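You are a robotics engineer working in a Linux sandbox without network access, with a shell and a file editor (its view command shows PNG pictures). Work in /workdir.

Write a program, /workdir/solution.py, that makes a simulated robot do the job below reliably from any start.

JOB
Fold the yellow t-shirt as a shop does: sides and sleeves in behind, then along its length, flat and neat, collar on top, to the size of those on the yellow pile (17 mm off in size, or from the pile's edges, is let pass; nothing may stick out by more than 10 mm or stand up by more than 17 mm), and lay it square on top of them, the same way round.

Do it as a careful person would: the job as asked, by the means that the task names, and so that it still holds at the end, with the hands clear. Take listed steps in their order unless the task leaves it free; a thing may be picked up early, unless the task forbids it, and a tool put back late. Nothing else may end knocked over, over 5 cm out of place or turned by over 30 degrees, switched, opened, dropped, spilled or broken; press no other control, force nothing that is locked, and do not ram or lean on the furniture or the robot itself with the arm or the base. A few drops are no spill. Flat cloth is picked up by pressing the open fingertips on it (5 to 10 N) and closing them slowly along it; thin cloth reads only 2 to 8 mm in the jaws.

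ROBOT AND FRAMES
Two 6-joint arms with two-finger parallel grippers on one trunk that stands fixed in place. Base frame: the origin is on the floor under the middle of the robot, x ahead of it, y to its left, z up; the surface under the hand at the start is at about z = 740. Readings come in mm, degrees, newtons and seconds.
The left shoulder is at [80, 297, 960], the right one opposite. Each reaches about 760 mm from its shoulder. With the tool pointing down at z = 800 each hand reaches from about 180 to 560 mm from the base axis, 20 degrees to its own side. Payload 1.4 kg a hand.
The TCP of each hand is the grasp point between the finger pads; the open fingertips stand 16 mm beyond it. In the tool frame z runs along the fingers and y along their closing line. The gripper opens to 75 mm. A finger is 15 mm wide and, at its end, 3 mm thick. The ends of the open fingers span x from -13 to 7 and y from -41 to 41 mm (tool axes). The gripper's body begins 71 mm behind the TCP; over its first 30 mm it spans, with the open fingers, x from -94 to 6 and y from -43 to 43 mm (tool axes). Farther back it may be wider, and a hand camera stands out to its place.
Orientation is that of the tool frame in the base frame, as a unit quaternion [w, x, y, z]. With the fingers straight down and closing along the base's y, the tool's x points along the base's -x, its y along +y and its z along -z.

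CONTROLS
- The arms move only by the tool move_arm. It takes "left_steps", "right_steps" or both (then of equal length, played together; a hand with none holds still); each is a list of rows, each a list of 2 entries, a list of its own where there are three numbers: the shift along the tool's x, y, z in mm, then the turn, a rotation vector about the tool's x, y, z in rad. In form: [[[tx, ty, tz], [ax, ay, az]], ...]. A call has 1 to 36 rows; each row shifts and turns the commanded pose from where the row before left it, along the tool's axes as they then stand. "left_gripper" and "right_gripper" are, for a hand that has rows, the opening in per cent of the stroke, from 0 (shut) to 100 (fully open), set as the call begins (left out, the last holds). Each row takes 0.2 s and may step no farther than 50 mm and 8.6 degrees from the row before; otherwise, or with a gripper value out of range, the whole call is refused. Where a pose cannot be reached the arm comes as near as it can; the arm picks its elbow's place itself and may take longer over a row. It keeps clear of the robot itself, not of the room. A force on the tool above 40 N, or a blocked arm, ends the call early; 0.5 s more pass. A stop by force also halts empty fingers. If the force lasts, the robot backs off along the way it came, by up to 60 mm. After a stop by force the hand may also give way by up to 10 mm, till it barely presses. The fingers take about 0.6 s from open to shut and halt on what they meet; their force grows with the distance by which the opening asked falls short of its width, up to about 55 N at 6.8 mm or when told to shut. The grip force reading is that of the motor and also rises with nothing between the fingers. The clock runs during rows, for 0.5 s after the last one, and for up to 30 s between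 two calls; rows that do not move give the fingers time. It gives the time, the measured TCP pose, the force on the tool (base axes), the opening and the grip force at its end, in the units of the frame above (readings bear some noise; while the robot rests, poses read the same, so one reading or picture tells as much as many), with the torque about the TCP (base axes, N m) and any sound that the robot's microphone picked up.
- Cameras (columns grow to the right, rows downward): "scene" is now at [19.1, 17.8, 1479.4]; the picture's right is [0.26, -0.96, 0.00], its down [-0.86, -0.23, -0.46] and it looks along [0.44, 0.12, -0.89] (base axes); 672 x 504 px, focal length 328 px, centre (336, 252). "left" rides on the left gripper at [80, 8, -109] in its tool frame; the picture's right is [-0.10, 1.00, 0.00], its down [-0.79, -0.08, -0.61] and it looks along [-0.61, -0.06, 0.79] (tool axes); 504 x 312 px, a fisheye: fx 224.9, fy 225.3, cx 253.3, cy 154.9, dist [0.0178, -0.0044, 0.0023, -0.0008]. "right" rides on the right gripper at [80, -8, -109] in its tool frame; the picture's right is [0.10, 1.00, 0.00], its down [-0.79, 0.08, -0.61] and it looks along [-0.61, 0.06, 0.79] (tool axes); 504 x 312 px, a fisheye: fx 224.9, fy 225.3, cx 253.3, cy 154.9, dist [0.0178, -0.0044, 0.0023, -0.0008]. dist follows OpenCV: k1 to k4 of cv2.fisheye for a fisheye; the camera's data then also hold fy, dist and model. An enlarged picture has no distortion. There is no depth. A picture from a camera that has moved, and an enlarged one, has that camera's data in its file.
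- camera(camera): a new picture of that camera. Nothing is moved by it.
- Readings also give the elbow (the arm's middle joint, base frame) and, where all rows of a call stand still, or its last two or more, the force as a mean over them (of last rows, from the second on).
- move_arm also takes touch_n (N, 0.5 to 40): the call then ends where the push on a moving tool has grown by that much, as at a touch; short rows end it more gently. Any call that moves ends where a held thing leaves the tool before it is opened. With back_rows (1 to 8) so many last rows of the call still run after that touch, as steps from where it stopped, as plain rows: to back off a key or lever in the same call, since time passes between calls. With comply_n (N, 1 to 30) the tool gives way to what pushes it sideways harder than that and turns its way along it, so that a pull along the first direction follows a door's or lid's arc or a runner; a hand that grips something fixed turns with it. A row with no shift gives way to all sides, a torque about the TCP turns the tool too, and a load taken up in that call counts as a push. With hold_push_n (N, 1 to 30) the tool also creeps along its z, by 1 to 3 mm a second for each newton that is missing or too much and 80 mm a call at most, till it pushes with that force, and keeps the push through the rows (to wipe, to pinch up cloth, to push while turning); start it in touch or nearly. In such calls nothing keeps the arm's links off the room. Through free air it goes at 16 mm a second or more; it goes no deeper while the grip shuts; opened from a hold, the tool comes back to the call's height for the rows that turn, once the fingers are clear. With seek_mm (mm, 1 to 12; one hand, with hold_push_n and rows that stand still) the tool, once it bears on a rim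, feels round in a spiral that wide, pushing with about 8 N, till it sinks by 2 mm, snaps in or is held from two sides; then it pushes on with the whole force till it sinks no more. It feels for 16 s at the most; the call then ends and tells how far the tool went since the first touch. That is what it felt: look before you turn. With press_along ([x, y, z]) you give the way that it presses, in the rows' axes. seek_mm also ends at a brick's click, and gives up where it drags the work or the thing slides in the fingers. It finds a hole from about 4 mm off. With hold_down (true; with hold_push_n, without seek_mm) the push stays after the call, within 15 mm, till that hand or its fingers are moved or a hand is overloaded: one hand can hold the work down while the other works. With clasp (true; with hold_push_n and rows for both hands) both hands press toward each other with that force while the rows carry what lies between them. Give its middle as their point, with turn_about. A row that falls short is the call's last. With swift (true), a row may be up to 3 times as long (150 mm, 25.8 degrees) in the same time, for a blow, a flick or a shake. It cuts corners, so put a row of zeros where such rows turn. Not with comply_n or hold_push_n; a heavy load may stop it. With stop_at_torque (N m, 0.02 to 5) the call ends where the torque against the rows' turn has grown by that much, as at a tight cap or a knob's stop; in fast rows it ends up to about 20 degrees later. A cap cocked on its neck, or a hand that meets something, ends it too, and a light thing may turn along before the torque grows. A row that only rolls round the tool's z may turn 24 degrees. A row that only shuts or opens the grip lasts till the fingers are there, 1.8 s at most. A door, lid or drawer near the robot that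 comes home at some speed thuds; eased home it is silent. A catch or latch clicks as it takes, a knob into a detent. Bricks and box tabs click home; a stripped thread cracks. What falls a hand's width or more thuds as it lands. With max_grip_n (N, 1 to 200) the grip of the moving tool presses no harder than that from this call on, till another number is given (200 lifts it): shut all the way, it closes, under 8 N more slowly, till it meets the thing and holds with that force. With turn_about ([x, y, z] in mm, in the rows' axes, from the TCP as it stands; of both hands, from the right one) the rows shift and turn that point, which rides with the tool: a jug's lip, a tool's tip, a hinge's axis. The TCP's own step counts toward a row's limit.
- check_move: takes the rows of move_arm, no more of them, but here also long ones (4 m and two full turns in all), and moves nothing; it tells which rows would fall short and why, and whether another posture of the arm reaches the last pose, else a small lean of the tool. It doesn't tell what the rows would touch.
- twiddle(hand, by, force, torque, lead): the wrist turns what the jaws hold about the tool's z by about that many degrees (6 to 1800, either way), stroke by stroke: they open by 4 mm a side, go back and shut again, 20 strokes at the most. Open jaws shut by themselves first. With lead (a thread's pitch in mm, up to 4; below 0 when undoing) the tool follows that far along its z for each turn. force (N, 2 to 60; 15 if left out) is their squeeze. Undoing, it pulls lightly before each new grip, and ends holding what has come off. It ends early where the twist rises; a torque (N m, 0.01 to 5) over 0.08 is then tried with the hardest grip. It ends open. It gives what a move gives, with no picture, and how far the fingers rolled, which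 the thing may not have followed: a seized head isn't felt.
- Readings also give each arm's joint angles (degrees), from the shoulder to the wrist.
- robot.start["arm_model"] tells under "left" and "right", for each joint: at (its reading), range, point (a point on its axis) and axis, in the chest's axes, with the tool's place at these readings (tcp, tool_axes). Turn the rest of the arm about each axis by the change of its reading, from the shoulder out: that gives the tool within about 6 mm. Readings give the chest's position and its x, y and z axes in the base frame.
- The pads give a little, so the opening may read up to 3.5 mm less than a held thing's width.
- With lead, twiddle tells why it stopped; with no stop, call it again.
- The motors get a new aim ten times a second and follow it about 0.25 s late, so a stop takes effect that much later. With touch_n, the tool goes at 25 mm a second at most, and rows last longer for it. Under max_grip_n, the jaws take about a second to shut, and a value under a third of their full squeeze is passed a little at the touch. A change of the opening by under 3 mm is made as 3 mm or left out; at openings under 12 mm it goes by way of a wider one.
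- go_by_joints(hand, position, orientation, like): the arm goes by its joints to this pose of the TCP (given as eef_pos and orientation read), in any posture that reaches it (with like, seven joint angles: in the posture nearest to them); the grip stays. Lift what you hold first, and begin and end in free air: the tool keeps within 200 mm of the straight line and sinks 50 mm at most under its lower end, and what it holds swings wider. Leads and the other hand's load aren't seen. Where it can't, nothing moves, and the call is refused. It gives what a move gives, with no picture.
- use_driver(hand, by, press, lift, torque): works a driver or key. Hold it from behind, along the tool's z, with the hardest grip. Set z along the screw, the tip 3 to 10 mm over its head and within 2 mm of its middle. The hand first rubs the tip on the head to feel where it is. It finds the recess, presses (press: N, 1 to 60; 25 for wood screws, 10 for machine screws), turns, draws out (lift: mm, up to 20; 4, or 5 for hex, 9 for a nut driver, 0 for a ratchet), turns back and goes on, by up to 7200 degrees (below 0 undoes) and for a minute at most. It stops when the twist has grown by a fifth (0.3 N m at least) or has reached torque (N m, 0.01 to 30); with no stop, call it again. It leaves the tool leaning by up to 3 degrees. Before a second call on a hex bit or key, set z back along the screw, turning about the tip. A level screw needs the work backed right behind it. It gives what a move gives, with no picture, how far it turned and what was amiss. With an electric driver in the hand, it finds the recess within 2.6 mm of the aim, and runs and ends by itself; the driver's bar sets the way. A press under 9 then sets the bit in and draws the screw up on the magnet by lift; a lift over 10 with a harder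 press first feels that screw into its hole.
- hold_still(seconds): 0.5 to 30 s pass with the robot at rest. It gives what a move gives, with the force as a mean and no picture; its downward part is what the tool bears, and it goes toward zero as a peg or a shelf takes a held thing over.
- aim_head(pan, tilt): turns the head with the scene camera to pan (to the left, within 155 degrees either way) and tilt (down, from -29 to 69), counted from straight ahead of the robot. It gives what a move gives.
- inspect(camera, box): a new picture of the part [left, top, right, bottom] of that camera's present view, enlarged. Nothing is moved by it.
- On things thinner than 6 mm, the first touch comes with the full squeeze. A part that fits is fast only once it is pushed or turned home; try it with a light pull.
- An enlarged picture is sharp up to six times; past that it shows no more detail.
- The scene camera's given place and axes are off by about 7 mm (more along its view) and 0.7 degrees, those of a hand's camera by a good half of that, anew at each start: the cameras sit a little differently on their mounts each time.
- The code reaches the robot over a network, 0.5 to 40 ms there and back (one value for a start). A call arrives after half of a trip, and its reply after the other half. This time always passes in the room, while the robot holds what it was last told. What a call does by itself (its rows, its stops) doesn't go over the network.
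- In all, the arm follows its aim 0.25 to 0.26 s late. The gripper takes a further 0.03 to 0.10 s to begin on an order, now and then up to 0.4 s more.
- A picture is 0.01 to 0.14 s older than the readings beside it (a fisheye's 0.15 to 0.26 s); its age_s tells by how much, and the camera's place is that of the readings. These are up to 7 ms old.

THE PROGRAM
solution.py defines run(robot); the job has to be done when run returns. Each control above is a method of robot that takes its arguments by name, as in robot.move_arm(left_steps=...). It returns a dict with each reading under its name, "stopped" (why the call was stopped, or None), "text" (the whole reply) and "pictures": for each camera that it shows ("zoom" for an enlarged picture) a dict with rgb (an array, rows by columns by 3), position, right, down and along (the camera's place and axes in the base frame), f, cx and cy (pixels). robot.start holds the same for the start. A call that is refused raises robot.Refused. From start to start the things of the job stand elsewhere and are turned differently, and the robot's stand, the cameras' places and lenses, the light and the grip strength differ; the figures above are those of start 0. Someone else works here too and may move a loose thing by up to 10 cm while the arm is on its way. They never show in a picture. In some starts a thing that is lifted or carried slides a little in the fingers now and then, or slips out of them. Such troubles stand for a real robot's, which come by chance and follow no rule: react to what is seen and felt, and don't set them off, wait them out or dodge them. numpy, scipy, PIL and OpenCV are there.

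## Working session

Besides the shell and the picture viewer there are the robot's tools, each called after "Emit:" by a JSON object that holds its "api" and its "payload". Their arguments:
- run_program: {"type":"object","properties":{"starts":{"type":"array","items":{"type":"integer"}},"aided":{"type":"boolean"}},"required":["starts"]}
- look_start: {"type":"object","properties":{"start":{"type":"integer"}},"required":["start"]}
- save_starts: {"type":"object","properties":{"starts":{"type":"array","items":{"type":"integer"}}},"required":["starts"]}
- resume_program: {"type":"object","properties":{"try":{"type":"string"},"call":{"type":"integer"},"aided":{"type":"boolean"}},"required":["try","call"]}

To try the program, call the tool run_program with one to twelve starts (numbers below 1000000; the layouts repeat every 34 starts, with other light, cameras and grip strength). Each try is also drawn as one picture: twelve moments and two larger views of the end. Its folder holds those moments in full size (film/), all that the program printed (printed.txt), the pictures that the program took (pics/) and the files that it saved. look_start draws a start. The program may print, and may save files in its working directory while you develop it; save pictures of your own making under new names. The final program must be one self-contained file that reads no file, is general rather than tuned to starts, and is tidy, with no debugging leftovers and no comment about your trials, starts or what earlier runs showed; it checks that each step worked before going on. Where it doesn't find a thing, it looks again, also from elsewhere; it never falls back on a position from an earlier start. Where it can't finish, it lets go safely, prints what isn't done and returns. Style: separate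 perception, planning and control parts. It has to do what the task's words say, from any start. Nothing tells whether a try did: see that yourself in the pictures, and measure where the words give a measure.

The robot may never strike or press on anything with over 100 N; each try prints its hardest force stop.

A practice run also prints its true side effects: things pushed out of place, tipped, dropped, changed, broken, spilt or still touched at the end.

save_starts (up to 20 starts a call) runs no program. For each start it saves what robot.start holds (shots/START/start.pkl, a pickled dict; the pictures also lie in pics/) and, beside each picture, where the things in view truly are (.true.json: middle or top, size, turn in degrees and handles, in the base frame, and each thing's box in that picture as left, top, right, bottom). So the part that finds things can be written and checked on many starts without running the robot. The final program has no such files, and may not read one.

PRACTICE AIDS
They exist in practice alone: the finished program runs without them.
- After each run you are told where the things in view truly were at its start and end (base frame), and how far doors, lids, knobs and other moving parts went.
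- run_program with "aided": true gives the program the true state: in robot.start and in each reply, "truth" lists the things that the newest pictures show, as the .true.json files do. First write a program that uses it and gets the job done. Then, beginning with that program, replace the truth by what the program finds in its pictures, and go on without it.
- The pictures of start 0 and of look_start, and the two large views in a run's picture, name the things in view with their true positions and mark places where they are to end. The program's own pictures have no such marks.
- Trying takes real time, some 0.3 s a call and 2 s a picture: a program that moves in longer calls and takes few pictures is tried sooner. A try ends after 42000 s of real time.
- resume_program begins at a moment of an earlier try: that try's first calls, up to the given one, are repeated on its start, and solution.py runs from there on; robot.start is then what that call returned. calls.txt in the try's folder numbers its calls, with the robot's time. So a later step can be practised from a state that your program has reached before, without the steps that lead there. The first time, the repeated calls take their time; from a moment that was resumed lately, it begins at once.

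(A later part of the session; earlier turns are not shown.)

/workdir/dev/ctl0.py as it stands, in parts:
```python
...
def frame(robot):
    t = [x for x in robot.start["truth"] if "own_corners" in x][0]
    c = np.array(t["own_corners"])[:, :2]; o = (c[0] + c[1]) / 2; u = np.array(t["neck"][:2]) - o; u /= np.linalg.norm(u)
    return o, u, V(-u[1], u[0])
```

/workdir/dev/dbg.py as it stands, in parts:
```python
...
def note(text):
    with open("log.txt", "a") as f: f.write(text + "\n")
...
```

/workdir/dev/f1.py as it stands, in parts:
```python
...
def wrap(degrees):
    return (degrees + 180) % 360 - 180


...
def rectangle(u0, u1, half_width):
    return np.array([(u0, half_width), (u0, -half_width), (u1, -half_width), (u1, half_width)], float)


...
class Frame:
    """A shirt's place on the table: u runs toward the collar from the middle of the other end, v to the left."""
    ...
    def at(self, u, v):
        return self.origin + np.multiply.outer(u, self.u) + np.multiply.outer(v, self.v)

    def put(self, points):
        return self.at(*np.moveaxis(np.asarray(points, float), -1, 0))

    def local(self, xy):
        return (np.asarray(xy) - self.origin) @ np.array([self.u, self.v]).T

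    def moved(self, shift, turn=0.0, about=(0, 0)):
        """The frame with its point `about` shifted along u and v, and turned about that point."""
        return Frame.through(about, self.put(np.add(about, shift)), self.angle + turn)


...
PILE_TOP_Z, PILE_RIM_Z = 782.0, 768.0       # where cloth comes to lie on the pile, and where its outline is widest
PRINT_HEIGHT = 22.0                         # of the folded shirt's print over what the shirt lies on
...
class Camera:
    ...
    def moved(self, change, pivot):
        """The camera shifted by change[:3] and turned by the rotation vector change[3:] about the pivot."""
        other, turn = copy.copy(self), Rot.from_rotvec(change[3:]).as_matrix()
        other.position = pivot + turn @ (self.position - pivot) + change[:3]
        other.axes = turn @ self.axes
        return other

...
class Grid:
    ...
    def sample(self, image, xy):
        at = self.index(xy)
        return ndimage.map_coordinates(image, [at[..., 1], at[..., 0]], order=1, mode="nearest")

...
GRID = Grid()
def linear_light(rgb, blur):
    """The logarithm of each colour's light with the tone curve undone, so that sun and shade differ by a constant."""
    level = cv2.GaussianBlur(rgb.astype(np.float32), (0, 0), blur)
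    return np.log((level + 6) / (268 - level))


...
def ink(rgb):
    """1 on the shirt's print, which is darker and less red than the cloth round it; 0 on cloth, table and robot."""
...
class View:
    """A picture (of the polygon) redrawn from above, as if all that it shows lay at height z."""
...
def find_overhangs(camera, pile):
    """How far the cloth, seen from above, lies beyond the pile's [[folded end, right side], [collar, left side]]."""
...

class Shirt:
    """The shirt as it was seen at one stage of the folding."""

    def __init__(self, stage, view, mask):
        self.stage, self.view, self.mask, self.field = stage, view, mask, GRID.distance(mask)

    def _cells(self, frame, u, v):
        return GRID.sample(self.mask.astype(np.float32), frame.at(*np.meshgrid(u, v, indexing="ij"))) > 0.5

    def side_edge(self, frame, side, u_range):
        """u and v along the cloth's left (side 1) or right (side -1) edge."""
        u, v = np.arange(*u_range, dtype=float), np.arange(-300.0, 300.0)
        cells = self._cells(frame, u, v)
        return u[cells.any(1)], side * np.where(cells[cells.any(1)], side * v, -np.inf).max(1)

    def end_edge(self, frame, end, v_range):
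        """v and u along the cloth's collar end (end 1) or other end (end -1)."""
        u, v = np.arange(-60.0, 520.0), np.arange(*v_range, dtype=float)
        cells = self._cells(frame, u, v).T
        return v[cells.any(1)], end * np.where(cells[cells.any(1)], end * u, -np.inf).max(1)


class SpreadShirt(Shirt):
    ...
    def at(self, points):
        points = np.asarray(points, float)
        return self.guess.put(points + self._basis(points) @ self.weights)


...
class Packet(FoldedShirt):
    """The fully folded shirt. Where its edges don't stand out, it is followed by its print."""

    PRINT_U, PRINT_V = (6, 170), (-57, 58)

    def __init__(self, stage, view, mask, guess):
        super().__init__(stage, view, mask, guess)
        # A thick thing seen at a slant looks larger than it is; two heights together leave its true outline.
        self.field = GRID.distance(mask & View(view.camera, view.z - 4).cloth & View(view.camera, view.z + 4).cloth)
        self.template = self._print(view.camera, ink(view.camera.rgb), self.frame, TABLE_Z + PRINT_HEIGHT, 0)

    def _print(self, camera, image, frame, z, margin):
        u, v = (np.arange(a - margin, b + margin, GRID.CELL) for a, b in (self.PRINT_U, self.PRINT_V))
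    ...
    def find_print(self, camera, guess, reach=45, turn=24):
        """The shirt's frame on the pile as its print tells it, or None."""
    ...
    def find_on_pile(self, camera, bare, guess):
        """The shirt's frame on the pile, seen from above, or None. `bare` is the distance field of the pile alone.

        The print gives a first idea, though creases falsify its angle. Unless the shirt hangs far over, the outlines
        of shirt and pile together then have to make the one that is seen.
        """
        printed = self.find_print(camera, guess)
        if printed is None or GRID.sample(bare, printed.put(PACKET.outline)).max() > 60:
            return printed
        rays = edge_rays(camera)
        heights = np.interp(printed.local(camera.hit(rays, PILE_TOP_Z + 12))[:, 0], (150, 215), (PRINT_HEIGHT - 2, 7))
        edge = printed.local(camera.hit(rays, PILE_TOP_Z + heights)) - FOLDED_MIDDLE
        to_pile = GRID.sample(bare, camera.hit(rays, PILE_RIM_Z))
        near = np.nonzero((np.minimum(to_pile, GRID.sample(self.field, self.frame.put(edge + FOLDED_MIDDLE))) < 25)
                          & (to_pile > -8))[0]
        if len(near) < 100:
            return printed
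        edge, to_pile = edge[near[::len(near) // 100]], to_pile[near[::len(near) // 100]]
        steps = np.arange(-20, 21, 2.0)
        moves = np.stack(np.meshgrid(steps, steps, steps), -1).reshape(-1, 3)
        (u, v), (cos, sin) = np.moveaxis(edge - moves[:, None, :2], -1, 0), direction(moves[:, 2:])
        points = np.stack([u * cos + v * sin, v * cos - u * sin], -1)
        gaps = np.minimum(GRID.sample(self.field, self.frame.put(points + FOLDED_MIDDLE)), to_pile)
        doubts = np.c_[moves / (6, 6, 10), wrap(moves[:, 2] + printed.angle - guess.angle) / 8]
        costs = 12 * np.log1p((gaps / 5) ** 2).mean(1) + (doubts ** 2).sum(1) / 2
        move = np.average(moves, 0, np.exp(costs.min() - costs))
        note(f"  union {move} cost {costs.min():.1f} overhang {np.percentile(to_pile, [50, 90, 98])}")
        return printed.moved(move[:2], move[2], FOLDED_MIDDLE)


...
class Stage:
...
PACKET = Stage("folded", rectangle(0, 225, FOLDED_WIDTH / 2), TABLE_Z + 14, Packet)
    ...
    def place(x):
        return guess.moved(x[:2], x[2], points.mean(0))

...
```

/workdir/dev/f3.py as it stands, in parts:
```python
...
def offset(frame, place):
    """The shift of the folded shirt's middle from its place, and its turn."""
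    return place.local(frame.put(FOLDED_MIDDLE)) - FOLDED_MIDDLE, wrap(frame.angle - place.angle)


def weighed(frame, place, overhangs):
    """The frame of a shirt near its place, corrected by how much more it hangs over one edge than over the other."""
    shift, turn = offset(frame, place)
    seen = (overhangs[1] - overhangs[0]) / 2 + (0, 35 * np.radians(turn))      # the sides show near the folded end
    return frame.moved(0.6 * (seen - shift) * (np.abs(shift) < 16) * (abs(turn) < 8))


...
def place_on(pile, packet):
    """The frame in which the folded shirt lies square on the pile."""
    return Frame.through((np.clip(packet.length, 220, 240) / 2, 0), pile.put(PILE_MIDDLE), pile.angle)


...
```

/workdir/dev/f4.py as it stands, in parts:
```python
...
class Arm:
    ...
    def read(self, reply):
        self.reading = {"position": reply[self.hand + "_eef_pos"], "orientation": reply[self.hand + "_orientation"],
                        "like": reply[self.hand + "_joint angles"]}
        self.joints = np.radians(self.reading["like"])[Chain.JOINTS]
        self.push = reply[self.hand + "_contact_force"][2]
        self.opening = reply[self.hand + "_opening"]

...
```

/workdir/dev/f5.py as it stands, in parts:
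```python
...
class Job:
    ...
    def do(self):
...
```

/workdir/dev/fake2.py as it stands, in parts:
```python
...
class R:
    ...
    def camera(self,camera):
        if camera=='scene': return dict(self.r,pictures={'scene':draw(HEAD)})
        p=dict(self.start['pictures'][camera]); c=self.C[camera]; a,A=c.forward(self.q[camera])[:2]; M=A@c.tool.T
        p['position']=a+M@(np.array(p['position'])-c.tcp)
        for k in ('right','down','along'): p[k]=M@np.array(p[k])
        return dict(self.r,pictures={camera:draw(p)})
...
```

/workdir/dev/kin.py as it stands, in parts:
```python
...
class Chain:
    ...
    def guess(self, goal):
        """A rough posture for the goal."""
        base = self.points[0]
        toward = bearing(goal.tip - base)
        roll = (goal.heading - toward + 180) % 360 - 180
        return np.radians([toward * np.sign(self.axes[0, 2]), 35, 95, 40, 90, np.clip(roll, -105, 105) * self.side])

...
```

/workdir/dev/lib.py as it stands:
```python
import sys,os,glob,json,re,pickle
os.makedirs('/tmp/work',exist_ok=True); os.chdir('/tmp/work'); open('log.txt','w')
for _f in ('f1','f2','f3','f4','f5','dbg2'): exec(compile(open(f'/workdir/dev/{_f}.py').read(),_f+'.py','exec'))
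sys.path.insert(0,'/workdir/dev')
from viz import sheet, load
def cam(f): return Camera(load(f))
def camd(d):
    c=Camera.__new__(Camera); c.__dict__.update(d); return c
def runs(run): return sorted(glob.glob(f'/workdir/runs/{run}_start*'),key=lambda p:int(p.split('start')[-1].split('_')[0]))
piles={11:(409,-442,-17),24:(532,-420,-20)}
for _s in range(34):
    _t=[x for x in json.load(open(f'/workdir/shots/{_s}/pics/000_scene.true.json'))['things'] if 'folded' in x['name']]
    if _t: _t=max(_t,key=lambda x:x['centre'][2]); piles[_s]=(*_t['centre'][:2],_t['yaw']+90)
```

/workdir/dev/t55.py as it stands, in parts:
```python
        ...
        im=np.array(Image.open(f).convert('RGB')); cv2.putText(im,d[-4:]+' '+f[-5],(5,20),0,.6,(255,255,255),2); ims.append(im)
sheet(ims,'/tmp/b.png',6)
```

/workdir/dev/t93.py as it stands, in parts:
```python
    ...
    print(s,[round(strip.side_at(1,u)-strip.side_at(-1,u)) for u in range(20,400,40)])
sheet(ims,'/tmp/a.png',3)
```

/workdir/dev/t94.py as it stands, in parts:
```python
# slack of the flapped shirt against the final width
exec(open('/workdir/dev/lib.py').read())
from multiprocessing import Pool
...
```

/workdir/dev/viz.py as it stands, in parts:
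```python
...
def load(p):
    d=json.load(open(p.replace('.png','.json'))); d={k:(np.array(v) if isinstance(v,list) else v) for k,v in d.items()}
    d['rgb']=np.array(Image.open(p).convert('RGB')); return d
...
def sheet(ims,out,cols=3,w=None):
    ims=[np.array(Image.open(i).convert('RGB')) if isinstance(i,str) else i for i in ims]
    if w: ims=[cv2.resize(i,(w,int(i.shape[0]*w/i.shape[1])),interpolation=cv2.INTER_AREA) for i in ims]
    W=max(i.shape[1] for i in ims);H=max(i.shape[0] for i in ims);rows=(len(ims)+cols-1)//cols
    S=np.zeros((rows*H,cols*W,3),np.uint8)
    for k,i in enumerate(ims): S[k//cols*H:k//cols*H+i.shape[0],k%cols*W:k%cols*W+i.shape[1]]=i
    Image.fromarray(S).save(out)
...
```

```bash
cd /workdir/dev; python3 - <<'E'
def sub(f,a,b):
    s=open(f).read(); assert s.count(a)==1,(f,a,s.count(a)); open(f,'w').write(s.replace(a,b))
sub('f1.py','''class Shirt:
    """The shirt as it was seen''','''def lettering_angle(camera, frame):
    """How far the print's line of letters near the folded end is turned from the frame's v axis, or None."""
    u, v = np.meshgrid(np.arange(-15.0, 100), np.arange(-78.0, 70), indexing="ij")
    pixels = camera.pixels(frame.at(u, v), PILE_TOP_Z + PRINT_HEIGHT - 4)
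    light = cv2.remap(linear_light(camera.rgb, 0.6)[..., 0], pixels, None, cv2.INTER_CUBIC)
    # Letters are thin dark strokes that run along u as well, which neither large blots nor the folded edge do.
    strokes = cv2.morphologyEx(light, cv2.MORPH_BLACKHAT, np.ones((1, 9), np.uint8))
    blots = cv2.morphologyEx(cv2.remap(ink(camera.rgb), pixels, None, cv2.INTER_LINEAR), cv2.MORPH_OPEN,
                             np.ones((9, 9), np.uint8))
    strokes = np.minimum(strokes, 0.35) * ~ndimage.binary_dilation(blots > 0.6, iterations=3)
    angles, band, scores = np.arange(-20, 20.1, 0.5), np.r_[[-1] * 6, [1] * 12, [-1] * 6] / 12, []
    for angle in angles:
        rows = np.round(u + v * np.tan(np.radians(angle)) + 45).astype(int).ravel()
        profile = np.bincount(rows, strokes.ravel(), 180) / v.shape[1]
        scores.append(np.convolve(ndimage.gaussian_filter1d(profile, 1), band, "same")[50:115].max())
    scores = np.array(scores)
    note(f"  letters {scores.max():.3f} {scores.min():.3f}")
    if scores.max() < max(0.012, 1.6 * scores.min()) or abs(angles[scores.argmax()]) > 17:
        return None
    return float(np.average(angles, weights=np.maximum(scores - 0.85 * scores.max(), 0)))


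class Shirt:
    """The shirt as it was seen''')
E
cat > t96.py <<'E'
exec(open('/workdir/dev/lib.py').read())
from multiprocessing import Pool
def one(f):
    D=pickle.load(open(f,'rb')); pk=Packet(PACKET,View(cam(D['pf']),PACKET.z),D['mask'],Frame(*D['g'])); pile=Frame(*D['pile']); place=place_on(pile,pk); out=[]; ims=[]
    for name,c in D['cams']:
        c=camd(c); pr=pk.find_print(c,place); got=[]; globals()['note']=lambda t:got.append(t); a=lettering_angle(c,pr); found=pk.find_on_pile(c,D['bare'],place); found=weighed(found,place,find_overhangs(c,pile))
        out.append(f"{D['s']} {name} print {pr.angle-place.angle:5.1f} text {'None' if a is None else round(pr.angle+a-place.angle,1)} found {offset(found,place)[0].round()} {found.angle-place.angle:5.1f} {got[0]}")
        k=.85; U,V=np.meshgrid(np.arange(265,-45,-1/k),np.arange(145,-145,-1/k),indexing='ij'); im=cv2.remap(c.rgb,c.pixels(place.at(U,V),PILE_TOP_Z+14),None,cv2.INTER_CUBIC); im=np.clip(im*(210/np.percentile(im.max(2),97)),0,255).astype(np.uint8)
        pts=lambda P:np.round(np.c_[145-place.local(P)[:,1],265-place.local(P)[:,0]]*k*16).astype(np.int32)
        cv2.polylines(im,[pts(found.put(rectangle(0,225,94.5)))],True,(0,0,255),1,cv2.LINE_AA,4)
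        if a is not None: cv2.polylines(im,[pts(pr.moved((0,0),a,(45,0)).put([(45,-70),(45,60)]))],False,(255,0,0),1,cv2.LINE_AA,4)
        cv2.putText(im,f"{D['s']} {name}",(3,14),0,.45,(255,255,255),2); ims.append(im)
    return out,ims
with Pool(2) as p: R=p.map(one,sorted(glob.glob('/tmp/work/sv*.pkl')))
print('\n'.join(sum((r[0] for r in R),[]))); ims=sum((r[1] for r in R),[]); sheet(ims[:40],'/tmp/a.png',8); sheet(ims[40:],'/tmp/b.png',8)
E
time python3 t96.py
```

```text
2618 176 print  -6.4 text -4.3 found [4. 5.]  -4.6   letters 0.046 0.008
2618 206 print  -6.6 text -3.1 found [3. 6.]  -3.9   letters 0.044 0.007
2621 189 print  -5.9 text 0.7 found [-1.  8.]  -6.7   letters 0.040 0.008
2621 200 print   2.8 text 13.4 found [-5. -9.]   2.4   letters 0.039 0.007
2621 229 print  -0.5 text 10.5 found [-7. -9.]   0.9   letters 0.040 0.006
2624 186 print  -0.9 text 3.7 found [ 1. -3.]  -0.9   letters 0.050 0.008
2624 215 print  -2.1 text 4.5 found [ 1. -4.]  -0.8   letters 0.056 0.006
2627 191 print  -1.1 text 1.7 found [ 4. 10.]   0.0   letters 0.051 0.009
2627 221 print  -1.6 text 3.7 found [ 2. 10.]  -0.3   letters 0.044 0.008
2630 190 print   2.0 text -0.6 found [ 0. 10.]  -3.4   letters 0.039 0.009
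2630 201 print   8.6 text 5.4 found [-2. -3.]   1.4   letters 0.037 0.010
2630 230 print   8.1 text 5.3 found [-2. -3.]   0.2   letters 0.032 0.009
2633 185 print  13.7 text -0.2 found [-10. -14.]   4.0   letters 0.037 0.009
2633 199 print   9.2 text 0.3 found [-9. 10.]  -0.2   letters 0.039 0.009
2633 228 print   9.7 text -4.5 found [-10.   9.]   0.9   letters 0.039 0.013
2636 193 print  -9.7 text -9.1 found [-6.  2.]  -9.7   letters 0.040 0.008
2636 205 print  -2.4 text 1.2 found [ -8. -17.]  -1.1   letters 0.043 0.006
2636 217 print  -5.2 text 3.6 found [ 1. -2.]  -1.6   letters 0.045 0.008
2636 246 print  -6.1 text 3.8 found [ 0. -1.]  -1.3   letters 0.047 0.007
2639 182 print   4.3 text -1.3 found [4. 2.]  -1.0   letters 0.032 0.009
2639 211 print   3.5 text -1.2 found [4. 3.]   0.2   letters 0.032 0.009
2642 185 print   6.3 text 7.6 found [ -1. -28.]   2.1   letters 0.037 0.009
2642 196 print  -4.9 text 5.0 found [-5. -7.]  -2.1   letters 0.028 0.007
2642 225 print  -3.1 text 0.5 found [-6. -6.]  -1.5   letters 0.031 0.006
2645 207 print   0.1 text -4.4 found [-1.  9.]  -5.0   letters 0.035 0.010
2645 219 print   6.5 text 1.8 found [-1.  3.]  -0.2   letters 0.027 0.008
2645 248 print   5.3 text 4.3 found [-1.  1.]   2.1   letters 0.039 0.011
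2648 179 print   9.7 text 1.7 found [  0. -20.]   3.6   letters 0.048 0.012
2648 190 print   0.4 text -2.6 found [ 1. -7.]   1.0   letters 0.037 0.009
2648 220 print   2.6 text 0.7 found [ 1. -1.]   1.8   letters 0.037 0.010
2651 174 print   2.4 text -1.1 found [2. 1.]  -2.5   letters 0.045 0.011
2651 204 print   2.6 text -0.8 found [ 0. -0.]  -1.9   letters 0.046 0.007
2653 188 print  -0.7 text -2.7 found [-1. 14.]  -4.8   letters 0.041 0.008
2653 200 print   3.3 text 8.0 found [-2. -1.]  -0.3   letters 0.033 0.014
2653 236 print   1.7 text 3.6 found [-2.  1.]  -3.2   letters 0.031 0.009
2656 180 print   2.4 text -2.3 found [ 4. 10.]  -0.9   letters 0.053 0.014
2656 216 print   7.2 text 1.0 found [ 2. 11.]   0.5   letters 0.049 0.014
2659 191 print  -0.8 text -3.6 found [-9. 15.]  -4.9   letters 0.041 0.009
2659 204 print   8.5 text 12.7 found [-11.  -3.]   4.5   letters 0.040 0.015
2659 216 print   4.2 text 1.4 found [-1.  8.]   0.1   letters 0.042 0.012
2659 252 print   4.4 text 1.6 found [-1.  7.]   1.1   letters 0.045 0.009
2662 156 print   1.4 text -5.4 found [-4.  2.]  -1.6   letters 0.038 0.009
2662 192 print   5.1 text -2.7 found [-5.  2.]  -1.7   letters 0.037 0.011
2665 180 print  -2.3 text -0.3 found [3. 4.]  -2.5   letters 0.028 0.009
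2665 216 print  -3.2 text 1.1 found [0. 4.]  -3.3   letters 0.030 0.009
2668 198 print  -2.5 text -3.3 found [4. 8.]  -3.6   letters 0.039 0.011
2668 210 print   4.0 text 4.2 found [6. 3.]   2.0   letters 0.035 0.007
2668 248 print  -6.1 text 4.9 found [4. 2.]  -0.1   letters 0.032 0.007
2671 182 print  -0.9 text -2.5 found [7. 7.]  -0.7   letters 0.036 0.007
2671 194 print  -2.0 text -4.8 found [6. 6.]  -2.3   letters 0.034 0.007
2671 230 print  -1.4 text -0.9 found [4. 7.]  -3.1   letters 0.034 0.008
2672 179 print  17.0 text 5.2 found [ -3. -34.]  17.0   letters 0.038 0.008
2672 192 print -11.2 text -15.8 found [-17.  18.] -13.2   letters 0.039 0.011
2672 203 print  14.0 text 0.7 found [-32. -27.]  14.0   letters 0.042 0.007
2672 214 print   9.7 text -2.4 found [-1. -1.]   8.2   letters 0.036 0.011
2672 225 print   1.6 text None found [  3. -25.]  -1.9   letters 0.035 0.011
2672 260 print   3.7 text None found [  1. -25.]  -1.3   letters 0.037 0.007
2672 271 print  -4.1 text -10.1 found [  3. -13.]  -3.4   letters 0.032 0.011
2672 308 print   4.8 text -8.0 found [-2. -7.]   1.1   letters 0.035 0.007
2674 188 print  -0.8 text -1.5 found [-0.  2.]  -4.1   letters 0.035 0.006
2674 224 print  -0.8 text 0.2 found [-1.  2.]  -3.3   letters 0.035 0.005
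2677 176 print  10.2 text -0.9 found [-0. -6.]  -0.9   letters 0.040 0.009
2677 212 print  10.5 text -0.7 found [-4. -8.]  -1.3   letters 0.037 0.009
2677 223 print  16.8 text 4.4 found [2. 6.]   5.7   letters 0.041 0.008
2677 258 print  15.7 text 4.9 found [3. 7.]   5.8   letters 0.039 0.012
2680 186 print   3.4 text -5.7 found [2. 4.]  -3.1   letters 0.052 0.015
2680 222 print  -7.3 text -4.7 found [-1.  3.]  -4.4   letters 0.048 0.008
2683 179 print  -9.5 text -1.2 found [-4.  6.]  -3.8   letters 0.053 0.006
2683 215 print  -6.5 text -0.1 found [-4.  7.]  -3.6   letters 0.052 0.007
real	0m32.807s
user	0m55.755s
sys	0m2.821s
```

View /tmp/b.png

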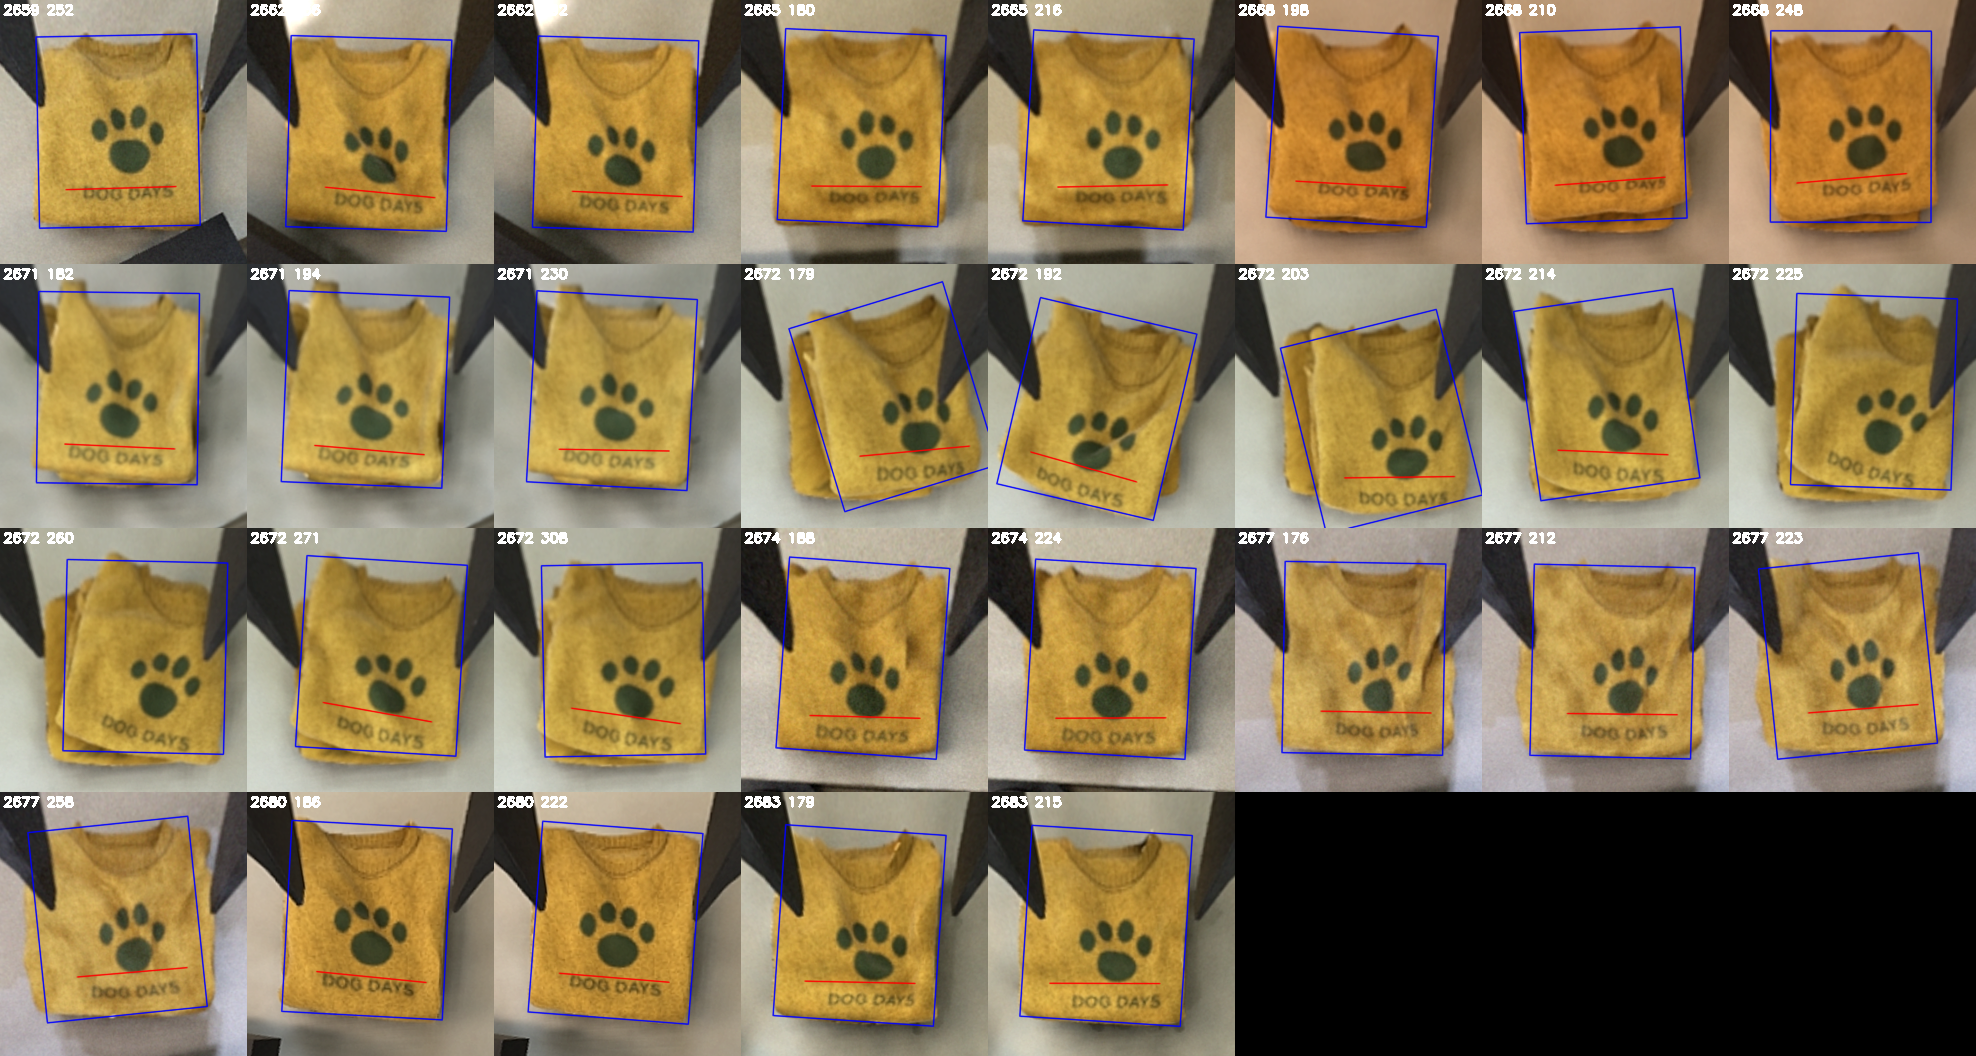

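```bash
cd /workdir/dev; python3 - <<'E'
def sub(f,a,b):
    s=open(f).read(); assert s.count(a)==1,(f,a,s.count(a)); open(f,'w').write(s.replace(a,b))
sub('f1.py','np.arange(-20, 20.1, 0.5)','np.arange(-27, 27.1, 0.5)')
sub('f1.py','abs(angles[scores.argmax()]) > 17','abs(angles[scores.argmax()]) > 23')
sub('f1.py','np.radians(angle)) + 45)','np.radians(angle)) + 60)')
sub('f1.py','strokes.ravel(), 180)','strokes.ravel(), 200)')
sub('f1.py','"same")[50:115]','"same")[65:130]')
sub('f1.py','''        The print gives a first idea, though creases falsify its angle. Unless the shirt hangs far over, the outlines
        of shirt and pile together then have to make the one that is seen.
        """
        printed = self.find_print(camera, guess)
        if printed is None or GRID.sample(bare, printed.put(PACKET.outline)).max() > 60:
            return printed
''','''        The print gives a first idea; creases falsify its angle, but hardly that of its letters. Unless the shirt hangs
        far over, the outlines of shirt and pile together then have to make the one that is seen.
        """
        printed = self.find_print(camera, guess)
        letters = printed and lettering_angle(camera, printed)
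        if letters is not None:
            printed = printed.moved((0, 0), letters - self.LETTERS_SLANT, self.PRINT_MIDDLE)
        if printed is None or GRID.sample(bare, printed.put(PACKET.outline)).max() > 60:
            return printed
''')
sub('f1.py','''        doubts = np.c_[moves / (6, 6, 10), wrap(moves[:, 2] + printed.angle - guess.angle) / 8]
''','''        doubts = np.c_[moves / (6, 6, 10 if letters is None else 2.5),
                       wrap(moves[:, 2] + printed.angle - guess.angle) / 10]
''')
sub('f1.py','''    PRINT_U, PRINT_V = (6, 170), (-57, 58)
''','''    PRINT_U, PRINT_V, PRINT_MIDDLE, LETTERS_SLANT = (6, 170), (-57, 58), (80, 0), 1.5
''')
E
python3 t96.py | cut -c1-62 | paste - - 
```

```text
2618 176 print  -6.4 text -4.3 found [4. 5.]  -5.2   letters 0	2618 206 print  -6.6 text -3.1 found [3. 6.]  -4.1   letters 0
2621 189 print  -5.9 text 0.7 found [-1. 10.]  -3.3   letters 	2621 200 print   2.8 text 13.4 found [-5. -5.]   7.9   letters
2621 229 print  -0.5 text 10.5 found [-7. -6.]   5.3   letters	2624 186 print  -0.9 text 3.7 found [ 1. -2.]   0.6   letters 
2624 215 print  -2.1 text 4.5 found [ 1. -3.]   1.0   letters 	2627 191 print  -1.1 text 1.7 found [ 4. 10.]   0.2   letters 
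2627 221 print  -1.6 text 3.7 found [ 2. 11.]   1.3   letters 	2630 190 print   2.0 text -0.6 found [ 0. 10.]  -2.9   letters
2630 201 print   8.6 text 5.4 found [-2. -3.]   2.4   letters 	2630 230 print   8.1 text 5.3 found [-2. -2.]   1.7   letters 
2633 185 print  13.7 text -0.2 found [-11. -17.]  -0.1   lette	2633 199 print   9.2 text 0.3 found [-9.  7.]  -1.9   letters 
2633 228 print   9.7 text -4.5 found [-10.   4.]  -4.5   lette	2636 193 print  -9.7 text -9.1 found [-7.  1.] -10.7   letters
2636 205 print  -2.4 text 1.2 found [ -8. -12.]  -0.6   letter	2636 217 print  -5.2 text 3.6 found [1. 0.]   1.4   letters 0.
2636 246 print  -6.1 text 3.8 found [0. 1.]   1.6   letters 0.	2639 182 print   4.3 text -1.3 found [5. 1.]  -2.3   letters 0
2639 211 print   3.5 text -1.2 found [4. 1.]  -1.9   letters 0	2642 185 print   6.3 text 7.6 found [ -1. -27.]   4.9   letter
2642 196 print  -4.9 text 5.0 found [-5. -4.]   1.9   letters 	2642 225 print  -3.1 text 0.5 found [-6. -6.]  -1.2   letters 
2645 207 print   0.1 text -4.4 found [-1.  7.]  -6.3   letters	2645 219 print   6.5 text 1.8 found [-1.  2.]  -0.4   letters 
2645 248 print   5.3 text 4.3 found [-1.  1.]   2.5   letters 	2648 179 print   9.7 text 1.7 found [  0. -23.]   0.8   letter
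2648 190 print   0.4 text -2.6 found [ 1. -9.]  -1.9   letters	2648 220 print   2.6 text 0.7 found [ 1. -2.]   0.1   letters 
2651 174 print   2.4 text -1.1 found [2. 1.]  -2.8   letters 0	2651 204 print   2.6 text -0.8 found [ 0. -1.]  -2.4   letters
2653 188 print  -0.7 text -2.7 found [-1. 14.]  -4.8   letters	2653 200 print   3.3 text 8.0 found [-3.  2.]   4.1   letters 
2653 236 print   1.7 text 3.6 found [-2.  2.]  -0.1   letters 	2656 180 print   2.4 text -2.3 found [4. 9.]  -2.6   letters 0
2656 216 print   7.2 text 1.0 found [ 2. 10.]  -0.9   letters 	2659 191 print  -0.8 text -3.6 found [-9. 14.]  -5.5   letters
2659 204 print   8.5 text 12.7 found [-11.  -1.]   7.8   lette	2659 216 print   4.2 text 1.4 found [-1.  7.]  -0.1   letters 
2659 252 print   4.4 text 1.6 found [-1.  6.]   0.4   letters 	2662 156 print   1.4 text -5.4 found [-3.  0.]  -4.4   letters
2662 192 print   5.1 text -2.7 found [-4.  1.]  -3.3   letters	2665 180 print  -2.3 text -0.3 found [3. 4.]  -2.2   letters 0
2665 216 print  -3.2 text 1.1 found [0. 5.]  -1.7   letters 0.	2668 198 print  -2.5 text -3.3 found [4. 7.]  -4.6   letters 0
2668 210 print   4.0 text 4.2 found [6. 3.]   2.4   letters 0.	2668 248 print  -6.1 text 4.9 found [4. 4.]   2.4   letters 0.
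2671 182 print  -0.9 text -2.5 found [7. 6.]  -2.5   letters 0	2671 194 print  -2.0 text -4.8 found [6. 5.]  -4.7   letters 0
2671 230 print  -1.4 text -0.9 found [4. 7.]  -2.7   letters 0	2672 179 print  17.0 text 5.2 found [  0. -36.]   3.9   letter
2672 192 print -11.2 text -15.8 found [-18.  14.] -17.7   lett	2672 203 print  14.0 text 0.7 found [-27. -33.]  -0.5   letter
2672 214 print   9.7 text -2.4 found [ 2. -9.]  -1.1   letters	2672 225 print   1.6 text -16.6 found [  1. -31.] -18.1   lett
2672 260 print   3.7 text -15.5 found [  2. -34.] -17.0   lett	2672 271 print  -4.1 text -10.1 found [  4. -19.]  -9.4   lett
2672 308 print   4.8 text -8.0 found [  1. -19.]  -8.2   lette	2674 188 print  -0.8 text -1.5 found [-0.  2.]  -3.7   letters
2674 224 print  -0.8 text 0.2 found [-1.  2.]  -2.4   letters 	2677 176 print  10.2 text -0.9 found [ 0. -7.]  -2.6   letters
2677 212 print  10.5 text -0.7 found [ -4. -10.]  -3.5   lette	2677 223 print  16.8 text 4.4 found [2. 3.]   2.7   letters 0.
2677 258 print  15.7 text 4.9 found [3. 6.]   2.4   letters 0.	2680 186 print   3.4 text -5.7 found [2. 2.]  -6.2   letters 0
2680 222 print  -7.3 text -4.7 found [-1.  2.]  -5.4   letters	2683 179 print  -9.5 text -1.2 found [-4.  7.]  -3.3   letters
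2683 215 print  -6.5 text -0.1 found [-4.  7.]  -2.7   letters	
```

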